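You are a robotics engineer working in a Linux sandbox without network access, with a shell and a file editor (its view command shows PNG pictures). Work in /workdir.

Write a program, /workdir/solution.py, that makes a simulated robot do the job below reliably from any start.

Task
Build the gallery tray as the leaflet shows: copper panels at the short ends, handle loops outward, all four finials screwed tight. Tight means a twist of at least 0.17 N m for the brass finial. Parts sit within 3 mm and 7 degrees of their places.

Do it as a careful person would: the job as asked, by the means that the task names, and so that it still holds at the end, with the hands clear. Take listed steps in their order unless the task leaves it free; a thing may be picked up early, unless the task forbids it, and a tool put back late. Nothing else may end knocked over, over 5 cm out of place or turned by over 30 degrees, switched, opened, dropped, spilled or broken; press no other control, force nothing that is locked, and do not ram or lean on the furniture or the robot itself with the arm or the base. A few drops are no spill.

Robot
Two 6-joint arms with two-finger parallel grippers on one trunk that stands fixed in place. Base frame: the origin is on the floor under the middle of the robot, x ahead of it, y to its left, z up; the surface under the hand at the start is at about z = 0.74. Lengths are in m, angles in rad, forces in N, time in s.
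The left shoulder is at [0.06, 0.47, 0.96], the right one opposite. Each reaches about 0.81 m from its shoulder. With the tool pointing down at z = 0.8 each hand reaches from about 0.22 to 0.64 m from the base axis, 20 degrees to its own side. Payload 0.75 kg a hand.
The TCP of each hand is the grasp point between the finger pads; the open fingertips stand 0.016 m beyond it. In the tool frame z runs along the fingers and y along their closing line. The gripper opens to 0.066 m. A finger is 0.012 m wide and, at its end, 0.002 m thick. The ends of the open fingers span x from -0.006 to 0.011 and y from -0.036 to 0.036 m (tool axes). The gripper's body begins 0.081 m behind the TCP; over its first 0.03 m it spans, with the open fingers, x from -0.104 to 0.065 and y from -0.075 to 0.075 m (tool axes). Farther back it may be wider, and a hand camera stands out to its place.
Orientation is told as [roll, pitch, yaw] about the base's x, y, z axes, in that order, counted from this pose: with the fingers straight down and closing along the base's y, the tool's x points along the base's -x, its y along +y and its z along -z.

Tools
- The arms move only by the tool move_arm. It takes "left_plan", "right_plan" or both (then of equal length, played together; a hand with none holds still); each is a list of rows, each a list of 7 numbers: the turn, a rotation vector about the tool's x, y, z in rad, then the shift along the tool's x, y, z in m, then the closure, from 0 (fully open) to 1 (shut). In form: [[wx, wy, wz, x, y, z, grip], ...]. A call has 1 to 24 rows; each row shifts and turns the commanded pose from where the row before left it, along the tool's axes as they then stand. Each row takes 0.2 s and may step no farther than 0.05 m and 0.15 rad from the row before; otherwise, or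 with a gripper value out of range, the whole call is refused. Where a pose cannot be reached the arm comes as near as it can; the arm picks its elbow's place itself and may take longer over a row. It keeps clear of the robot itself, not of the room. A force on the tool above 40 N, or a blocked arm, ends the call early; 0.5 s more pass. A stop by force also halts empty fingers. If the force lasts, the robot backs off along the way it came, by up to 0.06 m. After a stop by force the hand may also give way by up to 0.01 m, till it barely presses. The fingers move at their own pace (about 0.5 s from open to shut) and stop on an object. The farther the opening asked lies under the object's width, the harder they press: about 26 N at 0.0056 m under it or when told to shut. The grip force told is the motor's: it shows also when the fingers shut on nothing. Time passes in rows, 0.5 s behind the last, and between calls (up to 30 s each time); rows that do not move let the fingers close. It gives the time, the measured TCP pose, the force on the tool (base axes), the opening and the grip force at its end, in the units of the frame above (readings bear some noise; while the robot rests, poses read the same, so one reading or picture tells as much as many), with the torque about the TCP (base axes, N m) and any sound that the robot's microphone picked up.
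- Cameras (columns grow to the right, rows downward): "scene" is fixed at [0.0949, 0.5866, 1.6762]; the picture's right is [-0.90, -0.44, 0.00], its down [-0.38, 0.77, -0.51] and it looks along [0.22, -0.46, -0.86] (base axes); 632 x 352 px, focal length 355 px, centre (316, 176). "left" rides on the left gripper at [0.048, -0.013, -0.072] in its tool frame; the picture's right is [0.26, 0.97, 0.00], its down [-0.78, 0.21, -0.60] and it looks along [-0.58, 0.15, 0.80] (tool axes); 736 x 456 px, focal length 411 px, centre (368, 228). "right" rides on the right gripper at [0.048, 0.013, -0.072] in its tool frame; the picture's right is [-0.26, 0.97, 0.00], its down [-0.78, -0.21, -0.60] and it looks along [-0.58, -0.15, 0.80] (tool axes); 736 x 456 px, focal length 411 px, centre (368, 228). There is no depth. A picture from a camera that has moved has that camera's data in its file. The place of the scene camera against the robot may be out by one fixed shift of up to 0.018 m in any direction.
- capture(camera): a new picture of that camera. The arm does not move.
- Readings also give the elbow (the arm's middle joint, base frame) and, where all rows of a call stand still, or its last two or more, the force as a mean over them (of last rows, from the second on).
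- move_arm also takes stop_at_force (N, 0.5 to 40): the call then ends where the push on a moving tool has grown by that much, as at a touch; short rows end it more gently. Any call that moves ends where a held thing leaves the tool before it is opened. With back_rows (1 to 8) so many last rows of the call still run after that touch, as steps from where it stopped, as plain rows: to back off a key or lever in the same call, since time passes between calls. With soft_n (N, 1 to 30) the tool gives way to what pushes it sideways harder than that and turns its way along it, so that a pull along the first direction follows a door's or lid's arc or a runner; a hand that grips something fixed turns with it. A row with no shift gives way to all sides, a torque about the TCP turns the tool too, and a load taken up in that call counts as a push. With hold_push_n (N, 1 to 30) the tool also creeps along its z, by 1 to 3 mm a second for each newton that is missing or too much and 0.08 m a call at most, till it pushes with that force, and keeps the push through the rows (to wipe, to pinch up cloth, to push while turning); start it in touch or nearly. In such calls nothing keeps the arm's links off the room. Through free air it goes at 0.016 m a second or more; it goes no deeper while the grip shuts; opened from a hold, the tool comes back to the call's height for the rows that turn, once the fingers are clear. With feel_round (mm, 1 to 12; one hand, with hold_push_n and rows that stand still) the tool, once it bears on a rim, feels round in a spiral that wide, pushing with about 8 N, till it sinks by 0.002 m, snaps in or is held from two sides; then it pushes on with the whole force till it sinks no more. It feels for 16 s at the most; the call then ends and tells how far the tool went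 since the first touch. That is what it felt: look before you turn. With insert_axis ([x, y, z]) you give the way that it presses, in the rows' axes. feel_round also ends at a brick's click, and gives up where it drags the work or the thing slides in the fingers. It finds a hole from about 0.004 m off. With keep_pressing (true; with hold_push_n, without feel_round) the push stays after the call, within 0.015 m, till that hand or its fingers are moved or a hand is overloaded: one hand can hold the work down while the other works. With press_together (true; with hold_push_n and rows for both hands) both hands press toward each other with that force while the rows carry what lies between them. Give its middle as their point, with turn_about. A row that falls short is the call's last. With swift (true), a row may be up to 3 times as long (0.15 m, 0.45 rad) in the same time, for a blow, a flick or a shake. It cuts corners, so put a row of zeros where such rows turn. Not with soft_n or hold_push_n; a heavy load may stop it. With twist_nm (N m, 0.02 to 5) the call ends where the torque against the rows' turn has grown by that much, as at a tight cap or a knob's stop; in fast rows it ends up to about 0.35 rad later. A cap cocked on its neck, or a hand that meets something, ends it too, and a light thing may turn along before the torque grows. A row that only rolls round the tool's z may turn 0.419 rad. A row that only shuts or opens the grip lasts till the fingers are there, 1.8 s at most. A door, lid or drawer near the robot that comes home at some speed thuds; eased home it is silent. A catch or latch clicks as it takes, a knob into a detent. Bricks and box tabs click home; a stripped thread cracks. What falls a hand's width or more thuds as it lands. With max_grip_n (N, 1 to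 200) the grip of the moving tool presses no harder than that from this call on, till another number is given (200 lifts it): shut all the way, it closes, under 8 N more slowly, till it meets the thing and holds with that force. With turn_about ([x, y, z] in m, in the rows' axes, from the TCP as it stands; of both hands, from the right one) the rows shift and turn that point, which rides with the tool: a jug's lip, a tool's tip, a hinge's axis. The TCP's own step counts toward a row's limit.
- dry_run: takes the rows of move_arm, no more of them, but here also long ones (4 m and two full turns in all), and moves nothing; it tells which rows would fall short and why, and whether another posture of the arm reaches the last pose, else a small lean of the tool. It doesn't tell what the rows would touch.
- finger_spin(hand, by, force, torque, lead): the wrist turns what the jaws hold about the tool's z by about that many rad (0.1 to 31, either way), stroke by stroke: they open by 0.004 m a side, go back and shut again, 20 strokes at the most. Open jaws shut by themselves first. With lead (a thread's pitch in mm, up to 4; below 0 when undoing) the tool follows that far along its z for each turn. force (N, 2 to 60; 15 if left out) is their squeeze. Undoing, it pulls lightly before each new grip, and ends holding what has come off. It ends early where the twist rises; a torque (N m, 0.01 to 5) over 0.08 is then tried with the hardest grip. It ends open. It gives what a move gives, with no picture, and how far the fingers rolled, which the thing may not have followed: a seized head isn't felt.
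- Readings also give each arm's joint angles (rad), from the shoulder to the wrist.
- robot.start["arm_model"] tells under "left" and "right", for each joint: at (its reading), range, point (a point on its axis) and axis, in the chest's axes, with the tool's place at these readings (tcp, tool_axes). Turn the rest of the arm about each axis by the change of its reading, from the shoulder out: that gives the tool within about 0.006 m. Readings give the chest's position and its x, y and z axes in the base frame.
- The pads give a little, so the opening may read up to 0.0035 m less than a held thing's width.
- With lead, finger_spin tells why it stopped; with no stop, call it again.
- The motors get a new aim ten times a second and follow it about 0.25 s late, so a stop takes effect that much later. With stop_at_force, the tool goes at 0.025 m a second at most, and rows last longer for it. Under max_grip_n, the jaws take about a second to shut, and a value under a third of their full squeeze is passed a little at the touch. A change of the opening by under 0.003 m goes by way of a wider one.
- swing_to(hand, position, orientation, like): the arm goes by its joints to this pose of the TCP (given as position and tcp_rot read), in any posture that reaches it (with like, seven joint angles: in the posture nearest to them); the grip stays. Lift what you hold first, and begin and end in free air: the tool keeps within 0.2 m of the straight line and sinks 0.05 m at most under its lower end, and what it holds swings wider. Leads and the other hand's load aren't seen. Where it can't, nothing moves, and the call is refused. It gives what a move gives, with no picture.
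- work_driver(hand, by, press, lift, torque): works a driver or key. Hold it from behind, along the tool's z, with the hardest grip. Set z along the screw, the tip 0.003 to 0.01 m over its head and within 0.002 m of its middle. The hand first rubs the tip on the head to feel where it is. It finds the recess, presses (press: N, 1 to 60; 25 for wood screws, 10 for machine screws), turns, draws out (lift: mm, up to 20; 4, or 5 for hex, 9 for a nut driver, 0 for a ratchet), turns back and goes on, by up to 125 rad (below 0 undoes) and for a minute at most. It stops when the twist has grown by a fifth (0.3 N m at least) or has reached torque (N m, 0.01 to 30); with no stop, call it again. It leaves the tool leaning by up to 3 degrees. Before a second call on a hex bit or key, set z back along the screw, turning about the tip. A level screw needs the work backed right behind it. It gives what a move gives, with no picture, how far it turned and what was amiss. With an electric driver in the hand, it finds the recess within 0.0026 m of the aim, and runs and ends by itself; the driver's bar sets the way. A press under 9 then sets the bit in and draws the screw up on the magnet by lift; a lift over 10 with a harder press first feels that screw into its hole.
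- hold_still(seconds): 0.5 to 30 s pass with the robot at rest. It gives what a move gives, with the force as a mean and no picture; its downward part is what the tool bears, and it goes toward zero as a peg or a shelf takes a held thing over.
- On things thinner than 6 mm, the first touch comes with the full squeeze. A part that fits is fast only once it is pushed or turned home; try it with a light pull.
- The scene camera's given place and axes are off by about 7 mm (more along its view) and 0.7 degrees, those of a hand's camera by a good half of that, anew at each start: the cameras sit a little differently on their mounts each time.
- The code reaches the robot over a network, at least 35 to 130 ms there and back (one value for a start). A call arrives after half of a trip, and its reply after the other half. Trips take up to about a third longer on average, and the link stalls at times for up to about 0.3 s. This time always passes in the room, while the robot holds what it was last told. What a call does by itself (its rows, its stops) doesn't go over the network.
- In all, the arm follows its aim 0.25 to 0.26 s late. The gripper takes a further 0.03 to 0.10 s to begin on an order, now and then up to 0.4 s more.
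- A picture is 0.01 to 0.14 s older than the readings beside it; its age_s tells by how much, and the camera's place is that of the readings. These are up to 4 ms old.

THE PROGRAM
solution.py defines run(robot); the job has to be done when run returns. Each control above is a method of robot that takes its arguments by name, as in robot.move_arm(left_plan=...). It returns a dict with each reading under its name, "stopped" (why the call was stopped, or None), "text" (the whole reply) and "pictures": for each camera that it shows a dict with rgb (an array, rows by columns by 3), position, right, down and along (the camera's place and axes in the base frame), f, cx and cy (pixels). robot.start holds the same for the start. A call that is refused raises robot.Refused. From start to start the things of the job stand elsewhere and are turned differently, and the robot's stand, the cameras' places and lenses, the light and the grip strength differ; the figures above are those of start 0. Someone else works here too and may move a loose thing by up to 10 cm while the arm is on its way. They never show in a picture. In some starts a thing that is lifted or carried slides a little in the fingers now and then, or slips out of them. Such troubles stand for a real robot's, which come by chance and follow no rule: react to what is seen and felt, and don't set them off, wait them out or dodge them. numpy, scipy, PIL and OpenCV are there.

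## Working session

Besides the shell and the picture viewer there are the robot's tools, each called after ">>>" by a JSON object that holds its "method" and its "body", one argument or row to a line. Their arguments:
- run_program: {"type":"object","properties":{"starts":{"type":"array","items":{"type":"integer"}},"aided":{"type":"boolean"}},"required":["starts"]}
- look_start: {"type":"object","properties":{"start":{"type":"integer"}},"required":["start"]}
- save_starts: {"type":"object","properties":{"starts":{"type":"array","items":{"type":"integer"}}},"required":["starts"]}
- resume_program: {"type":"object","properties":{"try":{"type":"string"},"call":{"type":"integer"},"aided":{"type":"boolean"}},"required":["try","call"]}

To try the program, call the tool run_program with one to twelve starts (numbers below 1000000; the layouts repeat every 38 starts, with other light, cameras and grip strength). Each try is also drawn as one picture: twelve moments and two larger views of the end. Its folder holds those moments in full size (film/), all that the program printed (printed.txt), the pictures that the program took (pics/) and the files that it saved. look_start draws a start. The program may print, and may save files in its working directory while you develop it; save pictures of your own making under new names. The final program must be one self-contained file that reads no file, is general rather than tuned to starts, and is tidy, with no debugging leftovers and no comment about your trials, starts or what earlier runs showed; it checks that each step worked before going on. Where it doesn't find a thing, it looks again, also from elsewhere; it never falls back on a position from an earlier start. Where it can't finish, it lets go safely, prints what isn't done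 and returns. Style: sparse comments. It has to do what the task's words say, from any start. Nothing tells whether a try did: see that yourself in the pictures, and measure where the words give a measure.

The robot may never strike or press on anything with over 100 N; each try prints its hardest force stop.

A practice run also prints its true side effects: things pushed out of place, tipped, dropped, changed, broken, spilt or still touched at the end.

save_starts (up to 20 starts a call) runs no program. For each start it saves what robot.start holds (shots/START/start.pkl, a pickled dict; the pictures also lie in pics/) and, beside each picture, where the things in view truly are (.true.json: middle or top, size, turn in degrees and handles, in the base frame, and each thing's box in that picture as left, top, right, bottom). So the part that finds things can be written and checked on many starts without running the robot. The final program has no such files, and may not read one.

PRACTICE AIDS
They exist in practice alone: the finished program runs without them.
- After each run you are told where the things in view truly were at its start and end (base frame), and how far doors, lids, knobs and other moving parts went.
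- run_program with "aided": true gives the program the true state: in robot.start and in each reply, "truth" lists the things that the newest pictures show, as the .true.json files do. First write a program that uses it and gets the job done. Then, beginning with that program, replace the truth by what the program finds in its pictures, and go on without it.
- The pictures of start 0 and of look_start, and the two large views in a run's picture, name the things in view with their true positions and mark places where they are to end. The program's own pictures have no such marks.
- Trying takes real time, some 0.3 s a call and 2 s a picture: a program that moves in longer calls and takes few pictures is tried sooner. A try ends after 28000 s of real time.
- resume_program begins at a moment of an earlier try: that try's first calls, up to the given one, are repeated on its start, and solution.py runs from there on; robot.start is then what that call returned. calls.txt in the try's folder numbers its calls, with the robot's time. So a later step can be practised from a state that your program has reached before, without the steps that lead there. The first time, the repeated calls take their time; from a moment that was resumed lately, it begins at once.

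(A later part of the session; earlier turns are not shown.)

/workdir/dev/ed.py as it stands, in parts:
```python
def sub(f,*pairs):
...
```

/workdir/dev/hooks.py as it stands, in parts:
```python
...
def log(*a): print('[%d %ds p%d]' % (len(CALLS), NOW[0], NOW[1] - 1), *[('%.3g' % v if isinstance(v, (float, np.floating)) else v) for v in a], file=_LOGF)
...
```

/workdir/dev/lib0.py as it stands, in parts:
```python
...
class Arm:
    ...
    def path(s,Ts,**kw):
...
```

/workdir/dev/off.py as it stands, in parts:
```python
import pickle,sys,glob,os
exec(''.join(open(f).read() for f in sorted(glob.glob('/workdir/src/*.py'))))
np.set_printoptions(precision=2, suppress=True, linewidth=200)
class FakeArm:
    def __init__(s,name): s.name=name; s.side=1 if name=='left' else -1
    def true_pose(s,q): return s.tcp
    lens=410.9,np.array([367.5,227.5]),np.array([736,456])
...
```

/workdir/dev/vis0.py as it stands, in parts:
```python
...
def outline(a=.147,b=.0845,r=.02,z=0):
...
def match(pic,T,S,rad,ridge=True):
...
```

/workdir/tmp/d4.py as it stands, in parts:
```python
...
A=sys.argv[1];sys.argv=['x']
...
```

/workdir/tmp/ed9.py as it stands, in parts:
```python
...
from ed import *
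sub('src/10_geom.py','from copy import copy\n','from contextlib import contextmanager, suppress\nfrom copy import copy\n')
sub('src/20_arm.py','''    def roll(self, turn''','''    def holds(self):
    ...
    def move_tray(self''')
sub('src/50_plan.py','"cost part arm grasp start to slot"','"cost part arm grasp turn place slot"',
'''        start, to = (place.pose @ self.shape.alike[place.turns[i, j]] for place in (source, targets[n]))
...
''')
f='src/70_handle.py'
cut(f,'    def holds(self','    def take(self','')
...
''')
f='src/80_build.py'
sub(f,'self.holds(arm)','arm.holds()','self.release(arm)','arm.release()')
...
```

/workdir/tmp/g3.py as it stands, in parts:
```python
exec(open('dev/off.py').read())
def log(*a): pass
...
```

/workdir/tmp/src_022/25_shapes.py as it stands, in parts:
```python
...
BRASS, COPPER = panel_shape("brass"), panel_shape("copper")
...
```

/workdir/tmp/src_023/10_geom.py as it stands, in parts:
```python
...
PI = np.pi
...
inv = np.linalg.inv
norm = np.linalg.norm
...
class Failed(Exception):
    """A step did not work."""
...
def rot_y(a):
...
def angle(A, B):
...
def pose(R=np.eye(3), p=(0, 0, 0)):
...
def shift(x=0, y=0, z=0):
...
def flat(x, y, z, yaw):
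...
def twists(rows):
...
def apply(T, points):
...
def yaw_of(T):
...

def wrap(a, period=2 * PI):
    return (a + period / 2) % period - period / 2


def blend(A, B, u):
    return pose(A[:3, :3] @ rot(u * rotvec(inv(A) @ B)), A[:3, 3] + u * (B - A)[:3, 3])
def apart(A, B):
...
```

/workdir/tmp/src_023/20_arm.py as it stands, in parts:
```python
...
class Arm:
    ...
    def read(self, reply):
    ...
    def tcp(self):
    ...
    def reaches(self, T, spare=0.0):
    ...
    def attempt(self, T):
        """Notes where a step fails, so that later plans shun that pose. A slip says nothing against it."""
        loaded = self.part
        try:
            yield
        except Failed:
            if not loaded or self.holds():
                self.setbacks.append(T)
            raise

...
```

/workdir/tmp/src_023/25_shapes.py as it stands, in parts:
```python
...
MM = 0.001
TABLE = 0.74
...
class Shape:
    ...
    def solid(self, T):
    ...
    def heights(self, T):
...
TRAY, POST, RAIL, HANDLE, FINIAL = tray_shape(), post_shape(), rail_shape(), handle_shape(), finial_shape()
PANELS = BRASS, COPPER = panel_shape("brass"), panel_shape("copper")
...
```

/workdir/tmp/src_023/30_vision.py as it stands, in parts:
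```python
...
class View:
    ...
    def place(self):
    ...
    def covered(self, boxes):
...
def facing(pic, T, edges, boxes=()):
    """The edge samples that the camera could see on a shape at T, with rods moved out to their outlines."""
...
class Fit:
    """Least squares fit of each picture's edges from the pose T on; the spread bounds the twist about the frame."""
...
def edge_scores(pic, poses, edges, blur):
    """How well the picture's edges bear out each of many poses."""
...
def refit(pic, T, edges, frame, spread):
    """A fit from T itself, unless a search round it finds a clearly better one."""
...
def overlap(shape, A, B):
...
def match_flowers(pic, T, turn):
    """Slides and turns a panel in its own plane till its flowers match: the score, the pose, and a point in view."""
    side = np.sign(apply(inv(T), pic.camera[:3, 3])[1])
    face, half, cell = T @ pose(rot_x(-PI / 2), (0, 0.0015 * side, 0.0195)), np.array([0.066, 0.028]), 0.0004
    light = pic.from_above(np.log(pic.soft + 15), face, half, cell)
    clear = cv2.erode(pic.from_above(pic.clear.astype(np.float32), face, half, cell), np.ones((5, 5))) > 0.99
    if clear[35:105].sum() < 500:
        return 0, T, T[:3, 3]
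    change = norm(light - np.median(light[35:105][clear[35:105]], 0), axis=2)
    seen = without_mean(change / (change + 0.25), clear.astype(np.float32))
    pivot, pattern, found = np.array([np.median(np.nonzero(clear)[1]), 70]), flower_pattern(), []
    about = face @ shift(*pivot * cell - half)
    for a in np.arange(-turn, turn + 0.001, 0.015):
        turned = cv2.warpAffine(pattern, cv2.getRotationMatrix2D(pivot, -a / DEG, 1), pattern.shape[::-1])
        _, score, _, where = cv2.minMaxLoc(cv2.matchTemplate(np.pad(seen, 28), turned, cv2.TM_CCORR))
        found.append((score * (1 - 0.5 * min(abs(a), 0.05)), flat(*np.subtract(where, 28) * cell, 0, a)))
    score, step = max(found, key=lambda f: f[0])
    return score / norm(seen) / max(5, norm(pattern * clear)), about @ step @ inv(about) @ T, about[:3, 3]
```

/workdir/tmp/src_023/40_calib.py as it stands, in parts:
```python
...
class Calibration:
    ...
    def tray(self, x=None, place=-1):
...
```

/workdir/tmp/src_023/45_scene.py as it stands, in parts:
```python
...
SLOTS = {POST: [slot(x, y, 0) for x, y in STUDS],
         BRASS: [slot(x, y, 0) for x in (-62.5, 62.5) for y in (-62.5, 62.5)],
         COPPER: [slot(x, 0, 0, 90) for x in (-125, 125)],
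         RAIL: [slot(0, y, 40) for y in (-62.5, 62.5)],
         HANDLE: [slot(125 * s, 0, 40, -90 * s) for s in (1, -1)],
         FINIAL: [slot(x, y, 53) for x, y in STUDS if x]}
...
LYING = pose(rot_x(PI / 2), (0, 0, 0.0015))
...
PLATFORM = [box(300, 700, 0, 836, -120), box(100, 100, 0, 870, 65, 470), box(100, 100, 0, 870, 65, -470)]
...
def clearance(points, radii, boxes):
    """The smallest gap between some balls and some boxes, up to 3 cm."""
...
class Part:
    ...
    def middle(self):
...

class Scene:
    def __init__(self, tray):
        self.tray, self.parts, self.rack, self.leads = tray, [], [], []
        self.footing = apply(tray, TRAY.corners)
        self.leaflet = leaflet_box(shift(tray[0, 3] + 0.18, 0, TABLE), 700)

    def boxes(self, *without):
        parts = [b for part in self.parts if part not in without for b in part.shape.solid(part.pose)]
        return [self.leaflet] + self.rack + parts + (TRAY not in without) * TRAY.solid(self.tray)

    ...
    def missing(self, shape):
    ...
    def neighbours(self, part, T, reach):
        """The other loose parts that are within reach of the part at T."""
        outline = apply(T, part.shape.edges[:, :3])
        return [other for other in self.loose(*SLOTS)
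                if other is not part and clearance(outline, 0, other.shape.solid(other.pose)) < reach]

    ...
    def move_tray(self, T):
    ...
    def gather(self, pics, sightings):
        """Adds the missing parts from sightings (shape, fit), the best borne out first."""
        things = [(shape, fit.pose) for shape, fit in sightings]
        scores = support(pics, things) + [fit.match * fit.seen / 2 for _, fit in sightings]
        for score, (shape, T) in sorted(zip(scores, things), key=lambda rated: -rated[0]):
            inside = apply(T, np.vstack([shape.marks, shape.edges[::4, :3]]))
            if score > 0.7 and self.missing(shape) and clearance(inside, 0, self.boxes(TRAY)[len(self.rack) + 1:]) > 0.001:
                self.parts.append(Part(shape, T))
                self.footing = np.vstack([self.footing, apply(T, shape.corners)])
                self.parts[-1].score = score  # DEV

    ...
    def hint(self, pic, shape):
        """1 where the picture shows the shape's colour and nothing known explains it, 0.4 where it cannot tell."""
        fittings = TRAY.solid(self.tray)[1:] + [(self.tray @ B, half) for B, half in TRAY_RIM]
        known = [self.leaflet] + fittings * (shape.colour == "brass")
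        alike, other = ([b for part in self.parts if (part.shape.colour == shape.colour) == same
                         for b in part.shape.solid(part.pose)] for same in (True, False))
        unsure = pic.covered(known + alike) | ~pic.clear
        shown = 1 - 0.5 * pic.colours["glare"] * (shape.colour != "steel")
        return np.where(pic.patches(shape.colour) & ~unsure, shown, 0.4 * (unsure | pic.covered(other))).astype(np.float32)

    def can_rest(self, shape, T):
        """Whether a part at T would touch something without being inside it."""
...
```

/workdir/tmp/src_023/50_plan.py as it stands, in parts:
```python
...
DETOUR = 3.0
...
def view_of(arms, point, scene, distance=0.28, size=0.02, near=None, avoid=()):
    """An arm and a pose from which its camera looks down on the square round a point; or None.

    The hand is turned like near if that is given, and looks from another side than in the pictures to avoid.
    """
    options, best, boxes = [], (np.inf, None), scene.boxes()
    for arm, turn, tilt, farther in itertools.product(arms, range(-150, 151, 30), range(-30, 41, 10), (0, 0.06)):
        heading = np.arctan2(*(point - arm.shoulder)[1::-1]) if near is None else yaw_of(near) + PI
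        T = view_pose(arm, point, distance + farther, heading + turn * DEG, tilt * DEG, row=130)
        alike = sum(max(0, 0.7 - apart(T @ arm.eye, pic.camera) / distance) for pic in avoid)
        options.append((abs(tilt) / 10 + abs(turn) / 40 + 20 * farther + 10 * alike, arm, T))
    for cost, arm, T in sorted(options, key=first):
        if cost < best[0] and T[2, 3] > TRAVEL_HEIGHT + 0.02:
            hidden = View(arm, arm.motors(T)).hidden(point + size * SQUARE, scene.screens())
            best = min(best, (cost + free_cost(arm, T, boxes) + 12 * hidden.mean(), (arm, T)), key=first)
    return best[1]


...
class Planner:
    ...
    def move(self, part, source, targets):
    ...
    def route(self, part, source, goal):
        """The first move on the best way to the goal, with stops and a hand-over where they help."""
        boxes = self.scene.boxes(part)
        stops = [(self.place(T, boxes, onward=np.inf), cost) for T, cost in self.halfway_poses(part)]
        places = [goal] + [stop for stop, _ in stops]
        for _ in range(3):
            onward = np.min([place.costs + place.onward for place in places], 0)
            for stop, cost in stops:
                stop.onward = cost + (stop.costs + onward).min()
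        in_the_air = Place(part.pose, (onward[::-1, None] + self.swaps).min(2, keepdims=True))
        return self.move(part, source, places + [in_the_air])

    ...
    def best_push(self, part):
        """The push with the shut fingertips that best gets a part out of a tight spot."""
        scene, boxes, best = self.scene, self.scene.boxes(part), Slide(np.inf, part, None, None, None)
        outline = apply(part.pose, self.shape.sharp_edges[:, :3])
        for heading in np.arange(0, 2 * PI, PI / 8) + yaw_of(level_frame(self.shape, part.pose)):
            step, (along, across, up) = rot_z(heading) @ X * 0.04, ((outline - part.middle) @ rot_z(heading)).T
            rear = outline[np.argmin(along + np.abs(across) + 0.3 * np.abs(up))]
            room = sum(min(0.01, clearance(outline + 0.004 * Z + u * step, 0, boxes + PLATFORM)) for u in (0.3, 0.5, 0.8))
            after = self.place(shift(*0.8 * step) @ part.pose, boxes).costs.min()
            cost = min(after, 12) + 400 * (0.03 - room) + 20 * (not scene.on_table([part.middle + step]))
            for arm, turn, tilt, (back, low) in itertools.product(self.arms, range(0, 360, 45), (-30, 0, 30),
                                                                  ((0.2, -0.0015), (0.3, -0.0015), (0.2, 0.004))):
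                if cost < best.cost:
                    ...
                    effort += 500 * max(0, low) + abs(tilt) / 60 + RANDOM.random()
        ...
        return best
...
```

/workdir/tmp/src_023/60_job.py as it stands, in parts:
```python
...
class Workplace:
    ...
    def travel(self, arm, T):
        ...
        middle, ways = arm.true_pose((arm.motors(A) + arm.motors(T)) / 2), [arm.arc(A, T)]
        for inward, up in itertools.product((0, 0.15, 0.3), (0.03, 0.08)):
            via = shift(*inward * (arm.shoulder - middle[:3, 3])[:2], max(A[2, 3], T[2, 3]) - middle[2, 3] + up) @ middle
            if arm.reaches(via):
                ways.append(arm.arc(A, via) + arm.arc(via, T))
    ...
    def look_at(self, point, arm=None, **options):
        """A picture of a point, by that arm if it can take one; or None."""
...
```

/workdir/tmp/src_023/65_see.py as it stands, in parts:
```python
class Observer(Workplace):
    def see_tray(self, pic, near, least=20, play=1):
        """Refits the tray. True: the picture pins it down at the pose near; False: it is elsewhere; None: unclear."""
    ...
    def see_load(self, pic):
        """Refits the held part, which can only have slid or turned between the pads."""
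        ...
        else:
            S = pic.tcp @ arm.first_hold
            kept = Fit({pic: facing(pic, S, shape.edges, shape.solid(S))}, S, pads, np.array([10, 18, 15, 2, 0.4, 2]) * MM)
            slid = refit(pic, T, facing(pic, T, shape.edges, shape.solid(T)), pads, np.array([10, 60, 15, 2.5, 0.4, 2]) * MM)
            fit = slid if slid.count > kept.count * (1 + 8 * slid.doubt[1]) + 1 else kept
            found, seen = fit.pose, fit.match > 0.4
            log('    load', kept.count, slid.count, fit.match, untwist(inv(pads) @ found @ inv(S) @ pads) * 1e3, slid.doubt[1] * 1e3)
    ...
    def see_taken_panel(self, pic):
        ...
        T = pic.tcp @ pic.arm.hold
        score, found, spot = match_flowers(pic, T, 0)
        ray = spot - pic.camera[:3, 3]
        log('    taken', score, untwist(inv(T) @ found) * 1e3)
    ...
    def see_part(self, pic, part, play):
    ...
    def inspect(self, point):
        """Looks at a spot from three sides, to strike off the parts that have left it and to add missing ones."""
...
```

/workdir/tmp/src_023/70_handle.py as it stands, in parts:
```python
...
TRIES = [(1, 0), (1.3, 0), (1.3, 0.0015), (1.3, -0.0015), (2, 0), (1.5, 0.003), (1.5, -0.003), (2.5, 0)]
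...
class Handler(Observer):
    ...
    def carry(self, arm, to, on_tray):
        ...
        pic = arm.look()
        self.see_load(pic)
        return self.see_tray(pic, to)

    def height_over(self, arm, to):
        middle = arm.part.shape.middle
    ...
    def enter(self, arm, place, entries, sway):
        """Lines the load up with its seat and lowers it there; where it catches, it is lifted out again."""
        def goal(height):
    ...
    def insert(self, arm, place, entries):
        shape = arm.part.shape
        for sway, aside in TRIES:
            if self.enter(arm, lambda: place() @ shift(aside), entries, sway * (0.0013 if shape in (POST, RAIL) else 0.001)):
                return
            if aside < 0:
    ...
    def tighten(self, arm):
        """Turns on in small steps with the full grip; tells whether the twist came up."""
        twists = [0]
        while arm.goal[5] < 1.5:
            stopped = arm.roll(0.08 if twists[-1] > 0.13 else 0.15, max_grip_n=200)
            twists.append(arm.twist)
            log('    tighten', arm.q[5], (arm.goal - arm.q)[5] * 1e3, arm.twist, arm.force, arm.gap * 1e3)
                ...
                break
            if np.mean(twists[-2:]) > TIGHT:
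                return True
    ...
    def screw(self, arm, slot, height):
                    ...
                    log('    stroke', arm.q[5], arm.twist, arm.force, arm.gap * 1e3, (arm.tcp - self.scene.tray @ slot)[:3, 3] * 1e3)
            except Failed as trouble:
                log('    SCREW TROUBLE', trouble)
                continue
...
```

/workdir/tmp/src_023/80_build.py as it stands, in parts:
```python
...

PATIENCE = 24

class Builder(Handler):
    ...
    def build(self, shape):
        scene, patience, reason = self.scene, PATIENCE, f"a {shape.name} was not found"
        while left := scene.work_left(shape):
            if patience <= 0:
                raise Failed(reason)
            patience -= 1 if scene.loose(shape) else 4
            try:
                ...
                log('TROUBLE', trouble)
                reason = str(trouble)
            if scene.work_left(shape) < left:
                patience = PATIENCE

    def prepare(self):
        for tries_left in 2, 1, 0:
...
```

```bash
cd /workdir && export OMP_NUM_THREADS=1; python3 - <<'E'
import sys;sys.path.insert(0,'dev')
from ed import *
sub('src/80_build.py','PATIENCE = 24','PATIENCE = 40','else 4\n','else 8\n',
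'''        scene, patience, reason = self.scene, PATIENCE, f"a {shape.name} was not found"
''','''        scene, patience, reason = self.scene, PATIENCE, ""
''','''                raise Failed(reason)
''','''                raise Failed(f"a {shape.name} " + ("was not found" if scene.missing(shape) else "could not be fitted") + reason)
''','reason = str(trouble)','reason = f" (last trouble: {trouble})"',
'''                patience = PATIENCE

''','''                patience, reason = PATIENCE, ""

''','''    except Failed as trouble:
        left =''','''    except (Failed, robot.Refused) as trouble:
        left =''')
sub('src/70_handle.py','''        self.see_load(pic)
        if self.see_tray(pic, goal(0))''','''        self.see_load(pic)
        if not arm.reaches(goal(entries[0]), -0.008):
            raise Failed(f"the {arm.part.shape.name} has to be brought another way")
        if self.see_tray(pic, goal(0))''')
sub('src/50_plan.py','''            rear = outline[np.argmin(along + np.abs(across) + 0.3 * np.abs(up))]
''','''            rear = outline[np.argmin(along + np.abs(across) + 0.3 * np.abs(up))]
            rear = np.r_[rear[:2], min(rear[2], outline[:, 2].max() - 0.002)]
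''')
E
cat src/40_calib.py; grep -n "log(\|log_move\|save_state\|DEV" src/*.py | cut -c1-60 | wc -l
```

```text
# ---------------------------------------------------------------- self-calibration on the tray's inlay

def tray_guesses(pic, count=3):
    grey = pic.rgb.min(2)
    ground = cv2.morphologyEx(grey, cv2.MORPH_OPEN, np.ones((7, 7), np.uint8))
    paper = cv2.dilate(ground, np.ones((25, 25), np.uint8)) > 150
    metal = cv2.blur((pic.colours["brass"] | pic.colours["copper"]).astype(np.float32), (15, 15)) > 0.3
    lines = ((grey.astype(int) - ground > 35) & (ground < 90) & ~paper & ~metal).astype(np.float32)
    cell, half, middle = 0.002, np.array([0.3, 0.4]), np.array([0.43, 0])
    seen = pic.from_above(cv2.blur(lines, (3, 3)), shift(*middle, TABLE + FLOOR), half, cell)
    seen = cv2.GaussianBlur(seen, (0, 0), 2) - 0.5 * cv2.GaussianBlur(seen, (0, 0), 8)
    found = []
    for yaw in np.arange(0, PI, 6 * DEG):
        stamp = np.zeros((125, 125), np.float32)
        at = np.round(apply(flat(0, 0, 0, yaw), TRAY.inlay[:, :3])[:, :2] / cell).astype(int) + 62
        stamp[at[:, 1], at[:, 0]] = 1 + (np.abs(TRAY.inlay[:, 3:5]).max(1) > 0.9999)
        _, score, _, where = cv2.minMaxLoc(cv2.filter2D(seen, -1, stamp, borderType=cv2.BORDER_CONSTANT))
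        found.append((score, flat(*(middle - half + np.array(where) * cell), TABLE + FLOOR, yaw)))
    return [T for _, T in sorted(found, key=lambda f: -f[0])[:count]]


def find_inlay(pic, guess=None):
    """A fit of the bare tray that is free in all six ways, or None. The wrist may be far from its readings."""
    def starts():
        if guess is not None:
            yield guess, (3,)
            yield guess, (16, 10, 6, 4)
        other = copy(pic)
        for error in sorted(grid(*[range(-140, 141, 70)] * 2, [0]), key=norm):
            other.q = pic.q + np.r_[0, 0, 0, error]
            other.place()
            for T in tray_guesses(other):
                yield pic.camera @ other.to_camera @ T, (16, 12, 9, 6, 4)

    best, free = None, np.array([0.2] * 3 + [0.05] * 3)
    for tries, (T, radii) in enumerate(starts()):
        T = Fit({pic: TRAY.border}, T, T, free, radii).pose
        fit = Fit({pic: TRAY.inlay}, T, T, free)
        if fit.count > (best.count if best else 230) and fit.match > 0.6:
            best = fit
        if best and best.match > 0.8 - 0.005 * tries:
            break
    return best


class Calibration:
    """Joint offsets, feet and camera mounts of both arms, from views of the tray."""

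    SPREAD = np.array([0.03, 0.012, 0.025, 0.06, 0.05, 0.07] + [0.007, 0.007, 1e-5] + [0.004] * 3
                      + [0.0045] * 3 + [0.005] * 3)
    NOISE = np.diag([0.0007] * 3 + [0.0002] * 3) ** 2

    def __init__(self, arms):
        self.arms, self.views = arms, []
        self.x = np.zeros(36)
        self.cost = 0.0

    def tray(self, x=None, place=-1):
        px, py, yaw = (self.x if x is None else x)[36:].reshape(-1, 3)[place]
        return flat(px, py, TABLE + FLOOR, yaw)

    def solve(self, views, x):
        prior = 1 / np.r_[self.SPREAD, self.SPREAD, np.full(len(x) - 36, 100.0)] ** 2
        for _ in range(4):
            H, g, cost = np.diag(prior), -prior * x, prior @ x ** 2
            for arm, q, T, weight, place in views:
                own = np.arange(18) + 18 * self.arms.index(arm)

                def miss(y):
                    arm.calibrate(y[own])
                    return untwist(inv(arm.true_pose(q) @ arm.eye @ T) @ self.tray(y, place))

                r, J = miss(x), np.zeros((6, len(x)))
                for i in [*own, *range(36 + 3 * place, 39 + 3 * place)]:
                    J[:, i] = (miss(x + 1e-5 * (np.arange(len(x)) == i)) - r) / 1e-5
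                H += J.T @ weight @ J
                g -= J.T @ weight @ r
                cost += r @ weight @ r
            step = np.linalg.solve(H, g)
            x, cost = x + step, cost - step @ g
            if np.abs(step).max() < 0.002:
                break
        return x, cost

    def add(self, pic):
        found = find_inlay(pic, self.tray() if self.views else None)
        if found is None:
            return False
        half_turn = flat(0, 0, 0, PI * (found.pose[1, 0] < 0))
        seen, count = found.pose @ half_turn, len(self.views)
        turn = np.kron(np.eye(2), half_turn[:3, :3])
        weight = inv(0.1 * turn @ inv(found.information) @ turn + self.NOISE)
        options = [self.x] * bool(self.views) + [np.r_[self.x, seen[:2, 3], yaw_of(seen)]]
        for x in options:  # the second option: the tray has been moved
            views = self.views + [(pic.arm, pic.q, pic.to_camera @ seen, weight, (len(x) - 39) // 3)]
            x, cost = self.solve(views, x)
            if cost < self.cost + 50:
                self.views, self.x, self.cost = views, x, cost
                break
        for i, arm in enumerate(self.arms):
            arm.calibrate(self.x[18 * i:18 * i + 18])
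        return len(self.views) > count


def view_pose(arm, target, distance, yaw, tilt, roll=0, row=170):
    """A tool pose whose camera sees the target between the open fingers, at that picture row."""
    T = tool((0, 0, 0), yaw, tilt, roll)
    ray = np.array([0, (row - 228) / 411, 1])
    T[:3, 3] = target - apply(T @ arm.eye, distance * ray / norm(ray))
    return T


def calibration_poses(arm, centre):
    """Views of the tray over a wide range of the wrist's joints."""
    heading = np.arctan2(*(centre - arm.shoulder)[1::-1])
    options = []
    for yaw, tilt, roll, distance in itertools.product(range(-160, 161, 20), range(-35, 36, 10), range(-30, 31, 15),
                                                       (0.23, 0.28)):
        T = view_pose(arm, centre, distance, heading + yaw * DEG, tilt * DEG, roll * DEG)
        if T[2, 3] > TABLE + 0.125 and T[0, 3] < centre[0] + 0.06 and arm.reaches(T, 0.01):
            options.append((arm.motors(T), tilt, T))
    wanted = [(0, 0.8, 0), (0.4, 1.5, 0.6), (-0.4, 1.0, 1.3), (0.3, 1.1, 2.2), (-0.3, 1.6, 0.3), (0.4, 0.9, -0.5),
              (-0.3, 1.4, -1.3), (0, 1.0, -2.2)]
    return [min(options, key=lambda o: norm((o[0][3:] - w) * [1, 1, 1.5]) + 0.012 * max(0, -o[1]))[2] for w in wanted]
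37
```

```bash
cd /workdir && export OMP_NUM_THREADS=1; cat > dev/final.py <<'E'
import glob,re,ast
s=''.join(open(f).read() for f in sorted(glob.glob('/workdir/src/*.py')))
s=s.replace("""            except Failed as trouble:
                log('    SCREW TROUBLE', trouble)""","            except Failed:")
L=[l for l in s.split('\n') if not re.match(r'\s*(log|log_move|save_state)\(',l) and '# DEV' not in l]
s='\n'.join(L);T=ast.parse(s);open('/workdir/tmp/final.py','w').write(s)
import builtins,collections
names=collections.Counter(re.findall(r'[A-Za-z_]\w*',s))
defs={n.name for n in ast.walk(T) if isinstance(n,(ast.FunctionDef,ast.ClassDef))}|{n.id for n in ast.walk(T) if isinstance(n,ast.Name) and isinstance(n.ctx,ast.Store)}|{n.arg for n in ast.walk(T) if isinstance(n,ast.arg)}|{(a.asname or a.name) for n in ast.walk(T) if isinstance(n,(ast.Import,ast.ImportFrom)) for a in n.names}|{n.name for n in ast.walk(T) if isinstance(n,ast.ExceptHandler)}
attrs={n.attr for n in ast.walk(T) if isinstance(n,ast.Attribute) and isinstance(n.ctx,ast.Store)}-{n.attr for n in ast.walk(T) if isinstance(n,ast.Attribute) and isinstance(n.ctx,ast.Load)}
print(len(L),'lines; used once:',[d for d in defs if d and names[d]<2],'unread attrs',attrs,'undefined',{n.id for n in ast.walk(T) if isinstance(n,ast.Name)}-defs-set(dir(builtins)))
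for f in ast.walk(T):
    if isinstance(f,ast.FunctionDef):
        st={n.id for n in ast.walk(f) if isinstance(n,ast.Name) and isinstance(n.ctx,ast.Store)}|{a.arg for a in f.args.args};ld={n.id for n in ast.walk(f) if isinstance(n,ast.Name) and isinstance(n.ctx,ast.Load)}
        if st-ld-{'_','self'}: print('unused in',f.name,st-ld-{'_','self'})
E
python3 dev/final.py; grep -n '.\{121,\}' src/*.py | grep -v "log(\|DEV"
```

```text
2223 lines; used once: ['wrap'] unread attrs set() undefined set()
src/25_shapes.py:176:    [(x, y, z) for x, z, inner, outer in ((15, -27, 3, 20), (20.5, -35, 4.5, 24), (23.5, -43, 5, 27), (23, -51, 5.5, 27),
src/30_vision.py:108:        return mask & (solid > np.maximum(0.6 * light, 1.3 * cv2.morphologyEx(light * grey, cv2.MORPH_OPEN, np.ones((61, 61)))))
src/30_vision.py:230:        scores = edge_scores(pic, frame @ twists(x) @ (inv(frame) @ T), edges, blur) - 0.004 * ((x / spread) ** 2).sum(1)
src/30_vision.py:308:        if fit and fit.match > 0.5 and fit.colour > 0.6 and not any(overlap(shape, fit.pose, other.pose) for other in found):
src/45_scene.py:18:RESTS = {POST: [shift(), pose(rot_y(PI / 2), (0, 0, 0.01))], BRASS: [shift(), LYING], COPPER: [shift(), LYING], RAIL: [shift()],
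src/45_scene.py:51:    near = norm(np.maximum(np.abs(local) - half, 0), axis=2)[:, 0] < (norm(points - middle, axis=1) + radii).max() + 0.03
src/45_scene.py:158:            if score > 0.7 and self.missing(shape) and clearance(inside, 0, self.boxes(TRAY)[len(self.rack) + 1:]) > 0.001:
src/45_scene.py:184:        return np.where(pic.patches(shape.colour) & ~unsure, shown, 0.4 * (unsure | pic.covered(other))).astype(np.float32)
src/45_scene.py:197:        return max([fit for fit in fits if fit and self.can_rest(shape, fit.pose)], key=lambda fit: fit.worth, default=None)
src/50_plan.py:236:                cost = self.move(rail, self.place(shift(*step) @ rail.pose, boxes), [goal]).cost + DETOUR + 10 * norm(step)
src/50_plan.py:254:            room = sum(min(0.01, clearance(outline + 0.004 * Z + u * step, 0, boxes + PLATFORM)) for u in (0.3, 0.5, 0.8))
src/60_job.py:41:            via = shift(*inward * (arm.shoulder - middle[:3, 3])[:2], max(A[2, 3], T[2, 3]) - middle[2, 3] + up) @ middle
src/60_job.py:100:        pics += filter(None, [self.look_at(scene.tray[:3, 3] + [0.22, y, 0], self.arms[1], distance=0.4) for y in (0.1, -0.1)])
src/65_see.py:24:            matches = [match_flowers(pic, pads @ pose(rot_y(a)) @ inv(pads) @ T, 0.06) for a in np.linspace(-0.48, 0.48, 9)]
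src/65_see.py:25:            score, found = max([(score - 0.1 * angle(T, S) - 6 * apart(pads, S @ inv(T) @ pads), S) for score, S, _ in matches],
src/65_see.py:31:            kept = Fit({pic: facing(pic, S, shape.edges, shape.solid(S))}, S, pads, np.array([10, 18, 15, 2, 0.4, 2]) * MM)
src/65_see.py:32:            slid = refit(pic, T, facing(pic, T, shape.edges, shape.solid(T)), pads, np.array([10, 60, 15, 2.5, 0.4, 2]) * MM)
src/65_see.py:52:        seen = fit and (fit.match + fit.colour / 2 > 0.8 and fit.colour > 0.3 or part.shape is POST and fit.match > 0.55)
src/65_see.py:92:            pics += filter(None, [self.look_at(point, distance=0.36 if scene.missing(RAIL) else 0.26, size=0.04, avoid=pics)])
src/65_see.py:95:            if norm(part.middle - point) < 0.07 and not (upright and any(self.see_part(pic, part, 0.004) for pic in pics)):
src/65_see.py:115:                if fit and fit.worth > 22 and all(norm((apply(fit.pose, shape.middle) - p)[:2]) > 0.025 for p in visited):
src/70_handle.py:142:                if self.height_over(arm, place()) > height + (0.0055 if height < 0 else 0.004 if arm.part.shape in PANELS else 0.007):
src/70_handle.py:177:            if slot is not None or shape in PANELS and abs(target[2, 2]) > 0.98 and shape.heights(target)[0] > TABLE + 0.005:
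src/70_handle.py:194:            if self.enter(arm, lambda: place() @ shift(aside), entries, sway * (0.0013 if shape in (POST, RAIL) else 0.001)):
src/70_handle.py:231:            scene.move_tray(flat(*arm.tcp[:2, 3], 0, yaw_of(arm.tcp @ inv(before))) @ shift(*-before[:2, 3]) @ scene.tray)
src/80_build.py:102:                raise Failed(f"a {shape.name} " + ("was not found" if scene.missing(shape) else "could not be fitted") + reason)
```

```bash
cd /workdir && export OMP_NUM_THREADS=1; cat > tmp/ed10.py <<'E'
import sys,re;sys.path.insert(0,'dev')
from ed import *
sub('src/10_geom.py','''def wrap(a, period=2 * PI):
    return (a + period / 2) % period - period / 2


''','')
sub('dev/off.py','class FakeArm:','def wrap(a,period=2*PI): return (a+period/2)%period-period/2\nclass FakeArm:')
sub('src/25_shapes.py','''    [(x, y, z) for x, z, inner, outer in ((15, -27, 3, 20), (20.5, -35, 4.5, 24), (23.5, -43, 5, 27), (23, -51, 5.5, 27),
                                          (19, -57, 5.5, 27), (8, -75, 6, 27), (-10, -75, 6, 27))
''','''    [(x, y, z) for x, z, inner, outer in ((15, -27, 3, 20), (20.5, -35, 4.5, 24), (23.5, -43, 5, 27),
                                          (23, -51, 5.5, 27), (19, -57, 5.5, 27), (8, -75, 6, 27), (-10, -75, 6, 27))
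''')
sub('src/30_vision.py','''        return mask & (solid > np.maximum(0.6 * light, 1.3 * cv2.morphologyEx(light * grey, cv2.MORPH_OPEN, np.ones((61, 61)))))
''','''        wide = cv2.morphologyEx(light * grey, cv2.MORPH_OPEN, np.ones((61, 61)))
        return mask & (solid > np.maximum(0.6 * light, 1.3 * wide))
''','''        scores = edge_scores(pic, frame @ twists(x) @ (inv(frame) @ T), edges, blur) - 0.004 * ((x / spread) ** 2).sum(1)
        best = x[np.argsort(-scores)[:5]]
''','''        scores = edge_scores(pic, frame @ twists(x) @ (inv(frame) @ T), edges, blur)
        best = x[np.argsort(0.004 * ((x / spread) ** 2).sum(1) - scores)[:5]]
''','''        if fit and fit.match > 0.5 and fit.colour > 0.6 and not any(overlap(shape, fit.pose, other.pose) for other in found):
''','''        good = fit and fit.match > 0.5 and fit.colour > 0.6
        if good and not any(overlap(shape, fit.pose, other.pose) for other in found):
''','key=lambda f: f[0]','key=first')
sub('src/45_scene.py','''RESTS = {POST: [shift(), pose(rot_y(PI / 2), (0, 0, 0.01))], BRASS: [shift(), LYING], COPPER: [shift(), LYING], RAIL: [shift()],
         HANDLE''','''RESTS = {POST: [shift(), pose(rot_y(PI / 2), (0, 0, 0.01))], BRASS: [shift(), LYING], COPPER: [shift(), LYING],
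         RAIL: [shift()], HANDLE''','''    near = norm(np.maximum(np.abs(local) - half, 0), axis=2)[:, 0] < (norm(points - middle, axis=1) + radii).max() + 0.03
''','''    extent = (norm(points - middle, axis=1) + radii).max()
    near = norm(np.maximum(np.abs(local) - half, 0), axis=2)[:, 0] < extent + 0.03
''','''            if score > 0.7 and self.missing(shape) and clearance(inside, 0, self.boxes(TRAY)[len(self.rack) + 1:]) > 0.001:
''','''            if score > 0.7 and self.missing(shape) and clearance(inside, 0, solids(self.parts)) > 0.001:
''','''class Scene:
''','''def solids(parts):
    return [b for part in parts for b in part.shape.solid(part.pose)]


class Scene:
''','''        parts = [b for part in self.parts if part not in without for b in part.shape.solid(part.pose)]
''','''        parts = solids(part for part in self.parts if part not in without)
''','''        alike, other = ([b for part in self.parts if (part.shape.colour == shape.colour) == same
                         for b in part.shape.solid(part.pose)] for same in (True, False))
        unsure = pic.covered(known + alike) | ~pic.clear
''','''        alike = solids(part for part in self.parts if part.shape.colour == shape.colour)
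        unsure = pic.covered(known + alike) | ~pic.clear
        blocked = unsure | pic.covered(solids(self.parts))
''','0.4 * (unsure | pic.covered(other))','0.4 * blocked','other.shape.solid(other.pose)','solids([other])',
'''        return max([fit for fit in fits if fit and self.can_rest(shape, fit.pose)], key=lambda fit: fit.worth, default=None)
''','''        fits = [fit for fit in fits if fit and self.can_rest(shape, fit.pose)]
        return max(fits, key=lambda fit: fit.worth, default=None)
''','key=lambda f: f[0]','key=first','key=lambda rated: -rated[0]','key=first, reverse=True')
sub('src/40_calib.py','key=lambda f: -f[0]','key=first, reverse=True')
for f in 'src/45_scene.py','src/50_plan.py':
    s=open(f).read();open(f,'w').write(re.sub(r'(?<![\w.])slot\(','spot(',s))
sub('src/50_plan.py','''                cost = self.move(rail, self.place(shift(*step) @ rail.pose, boxes), [goal]).cost + DETOUR + 10 * norm(step)
''','''                drawn = self.place(shift(*step) @ rail.pose, boxes)
                cost = self.move(rail, drawn, [goal]).cost + DETOUR + 10 * norm(step)
''','''            room = sum(min(0.01, clearance(outline + 0.004 * Z + u * step, 0, boxes + PLATFORM)) for u in (0.3, 0.5, 0.8))
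''','''            room = sum(min(0.01, clearance(outline + 0.004 * Z + u * step, 0, boxes + PLATFORM))
                       for u in (0.3, 0.5, 0.8))
''')
sub('src/60_job.py','''        for inward, up in itertools.product((0, 0.15, 0.3), (0.03, 0.08)):
            via = shift(*inward * (arm.shoulder - middle[:3, 3])[:2], max(A[2, 3], T[2, 3]) - middle[2, 3] + up) @ middle
''','''        middle[2, 3] = max(A[2, 3], T[2, 3])
        for inward, up in itertools.product((0, 0.15, 0.3), (0.03, 0.08)):
            via = shift(*inward * (arm.shoulder - middle[:3, 3])[:2], up) @ middle
''','''        pics += filter(None, [self.look_at(scene.tray[:3, 3] + [0.22, y, 0], self.arms[1], distance=0.4) for y in (0.1, -0.1)])
''','''        for y in 0.1, -0.1:
            pics += filter(None, [self.look_at(scene.tray[:3, 3] + [0.22, y, 0], self.arms[1], distance=0.4)])
''')
sub('src/65_see.py','''            matches = [match_flowers(pic, pads @ pose(rot_y(a)) @ inv(pads) @ T, 0.06) for a in np.linspace(-0.48, 0.48, 9)]
            score, found = max([(score - 0.1 * angle(T, S) - 6 * apart(pads, S @ inv(T) @ pads), S) for score, S, _ in matches],
                               key=first)
''','''            starts = [pads @ pose(rot_y(a)) @ inv(pads) @ T for a in np.linspace(-0.48, 0.48, 9)]
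            score, found = max([(score - 0.1 * angle(T, S) - 6 * apart(pads, S @ inv(T) @ pads), S)
                                for score, S, _ in (match_flowers(pic, start, 0.06) for start in starts)], key=first)
''','''            S = pic.tcp @ arm.first_hold
            kept = Fit({pic: facing(pic, S, shape.edges, shape.solid(S))}, S, pads, np.array([10, 18, 15, 2, 0.4, 2]) * MM)
            slid = refit(pic, T, facing(pic, T, shape.edges, shape.solid(T)), pads, np.array([10, 60, 15, 2.5, 0.4, 2]) * MM)
''','''            S = pic.tcp @ arm.first_hold
            firm, loose = np.array([(10, 18, 15, 2, 0.4, 2), (10, 60, 15, 2.5, 0.4, 2)]) * MM
            kept = Fit({pic: facing(pic, S, shape.edges, shape.solid(S))}, S, pads, firm)
            slid = refit(pic, T, facing(pic, T, shape.edges, shape.solid(T)), pads, loose)
''','''        seen = fit and (fit.match + fit.colour / 2 > 0.8 and fit.colour > 0.3 or part.shape is POST and fit.match > 0.55)
''','''        seen = fit and (fit.match + fit.colour / 2 > 0.8 and fit.colour > 0.3
                        or part.shape is POST and fit.match > 0.55)
''','''        for _ in range(3):
            pics += filter(None, [self.look_at(point, distance=0.36 if scene.missing(RAIL) else 0.26, size=0.04, avoid=pics)])
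        for part in scene.loose(*SLOTS):
            upright = abs(part.pose[2, 2]) > 0.99
            if norm(part.middle - point) < 0.07 and not (upright and any(self.see_part(pic, part, 0.004) for pic in pics)):
''','''        distance = 0.36 if scene.missing(RAIL) else 0.26
        for _ in range(3):
            pics += filter(None, [self.look_at(point, distance=distance, size=0.04, avoid=pics)])
        for part in [part for part in scene.loose(*SLOTS) if norm(part.middle - point) < 0.07]:
            upright = abs(part.pose[2, 2]) > 0.99
            if not (upright and any(self.see_part(pic, part, 0.004) for pic in pics)):
''','''                if fit and fit.worth > 22 and all(norm((apply(fit.pose, shape.middle) - p)[:2]) > 0.025 for p in visited):
                    visited.append(apply(fit.pose, shape.middle))
                    self.inspect(visited[-1])
''','''                if fit and fit.worth > 22:
                    point = apply(fit.pose, shape.middle)
                    if all(norm((point - p)[:2]) > 0.025 for p in visited):
                        visited.append(point)
                        self.inspect(point)
''','''        score, found, spot = match_flowers(pic, T, 0)
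        ray = spot - pic''','''        score, found, point = match_flowers(pic, T, 0)
        ray = point - pic''')
sub('src/70_handle.py','''                if self.height_over(arm, place()) > height + (0.0055 if height < 0 else 0.004 if arm.part.shape in PANELS else 0.007):
''','''                lag = 0.0055 if height < 0 else 0.004 if arm.part.shape in PANELS else 0.007
                if self.height_over(arm, place()) > height + lag:
''','''            if slot is not None or shape in PANELS and abs(target[2, 2]) > 0.98 and shape.heights(target)[0] > TABLE + 0.005:
''','''            in_groove = shape in PANELS and abs(target[2, 2]) > 0.98 and shape.heights(target)[0] > TABLE + 0.005
            if slot is not None or in_groove:
''','''        for sway, aside in TRIES:
            if self.enter(arm, lambda: place() @ shift(aside), entries, sway * (0.0013 if shape in (POST, RAIL) else 0.001)):
''','''        play = 0.0013 if shape in (POST, RAIL) else 0.001
        for sway, aside in TRIES:
            if self.enter(arm, lambda: place() @ shift(aside), entries, sway * play):
''','''            scene.move_tray(flat(*arm.tcp[:2, 3], 0, yaw_of(arm.tcp @ inv(before))) @ shift(*-before[:2, 3]) @ scene.tray)
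''','''            turn = yaw_of(arm.tcp @ inv(before))
            scene.move_tray(flat(*arm.tcp[:2, 3], 0, turn) @ shift(*-before[:2, 3]) @ scene.tray)
''','twists = [0]','felt = [0]','twists[-1]','felt[-1]','twists.append','felt.append','twists[-2:]','felt[-2:]')
sub('src/80_build.py','''                raise Failed(f"a {shape.name} " + ("was not found" if scene.missing(shape) else "could not be fitted") + reason)
''','''                raise Failed(f"a {shape.name} could not be {'found' if scene.missing(shape) else 'fitted'}{reason}")
''')
E
python3 tmp/ed10.py && python3 dev/final.py; grep -c '.\{121,\}' tmp/final.py; (python3 dev/mock.py 7 2>&1 | tail -3 | cut -c1-300) & python3 tmp/d4.py "[2,8,22,30,43,45,46,47]" | cut -c1-200; python3 tmp/g3.py 023_start175; python3 tmp/g1.py 11; wait
```

```text
2240 lines; used once: [] unread attrs set() undefined set()
0
post 0.4 l t0; post 0.6 l t10; post 0.6 l t10; post> 3.5 l t0; post 0.3 r t0; post 5.1 l t-38; post> 3.7 l t0; post 0.5 r t10; bras> 4.4 l t0; bras 1.3 r t30; bras 1.2 l t20; bras 1.0 l t20; bras 0.1 l t0; copp> 5.5 l t20; copp 1.2 r t20; copp 0.1 l t0; rail 0.7 r t15; rail 7.0 slide r [-15 -80] @61
fini 0.6 r t0; fini 0.7 r t0; fini> 3.8 r t-15; fini 0.5 l t0; fini> 3.9 r t15; fini 0.5 l t0; 
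calls 769 rows 3879 pics 168 [True, True, True, True]
2 copper panel [491 383 766] up[0.  1.  0.3]  copp 11.5 slide l [-39   5] @491,383; copp> 4.5 l t-15 x35 w39/53; copp 3.1 r t0 8
8 finial [ 664 -299  753] up[0. 0. 1.]  fini> 4.3 r t-30; fini 0.2 r t0 5
22 brass panel [450 249 741] up[0. 1. 0.]  bras> 4.7 l t0 x35 w39/49; bras 3.2 r t10 8
30 brass panel [489 181 753] up[0.  0.8 0.6]  bras 18.4 slide l [ 37 -14] @489,181; bras> 14.1 l t0 x48 w3/11 @519,170; bras 1.2 r t20 7
43 finial [ 493 -213  751] up[1. 0. 0.]  fini> 13.8 r t-90 x0 w23/29 @493,-213; fini> 8.0 l t-45; fini 0.6 l t0 9
45 post [449  85 769] up[0. 0. 1.]  post 0.3 l t0 2
46 post [389 507 760] up[0. 0. 1.]  post 0.4 l t0 2
47 post [477  -1 770] up[0. 0. 1.] SEATED  2
start175 20 20 max diff 0.8 min score 1.32 35
start150 14 min score 0.51 []
```

```bash
cd /workdir && cp -r src tmp/src_024 && cp tmp/final.py solution.py && cp tmp/final.py tmp/final_024.py
```

```text
(no output)
```

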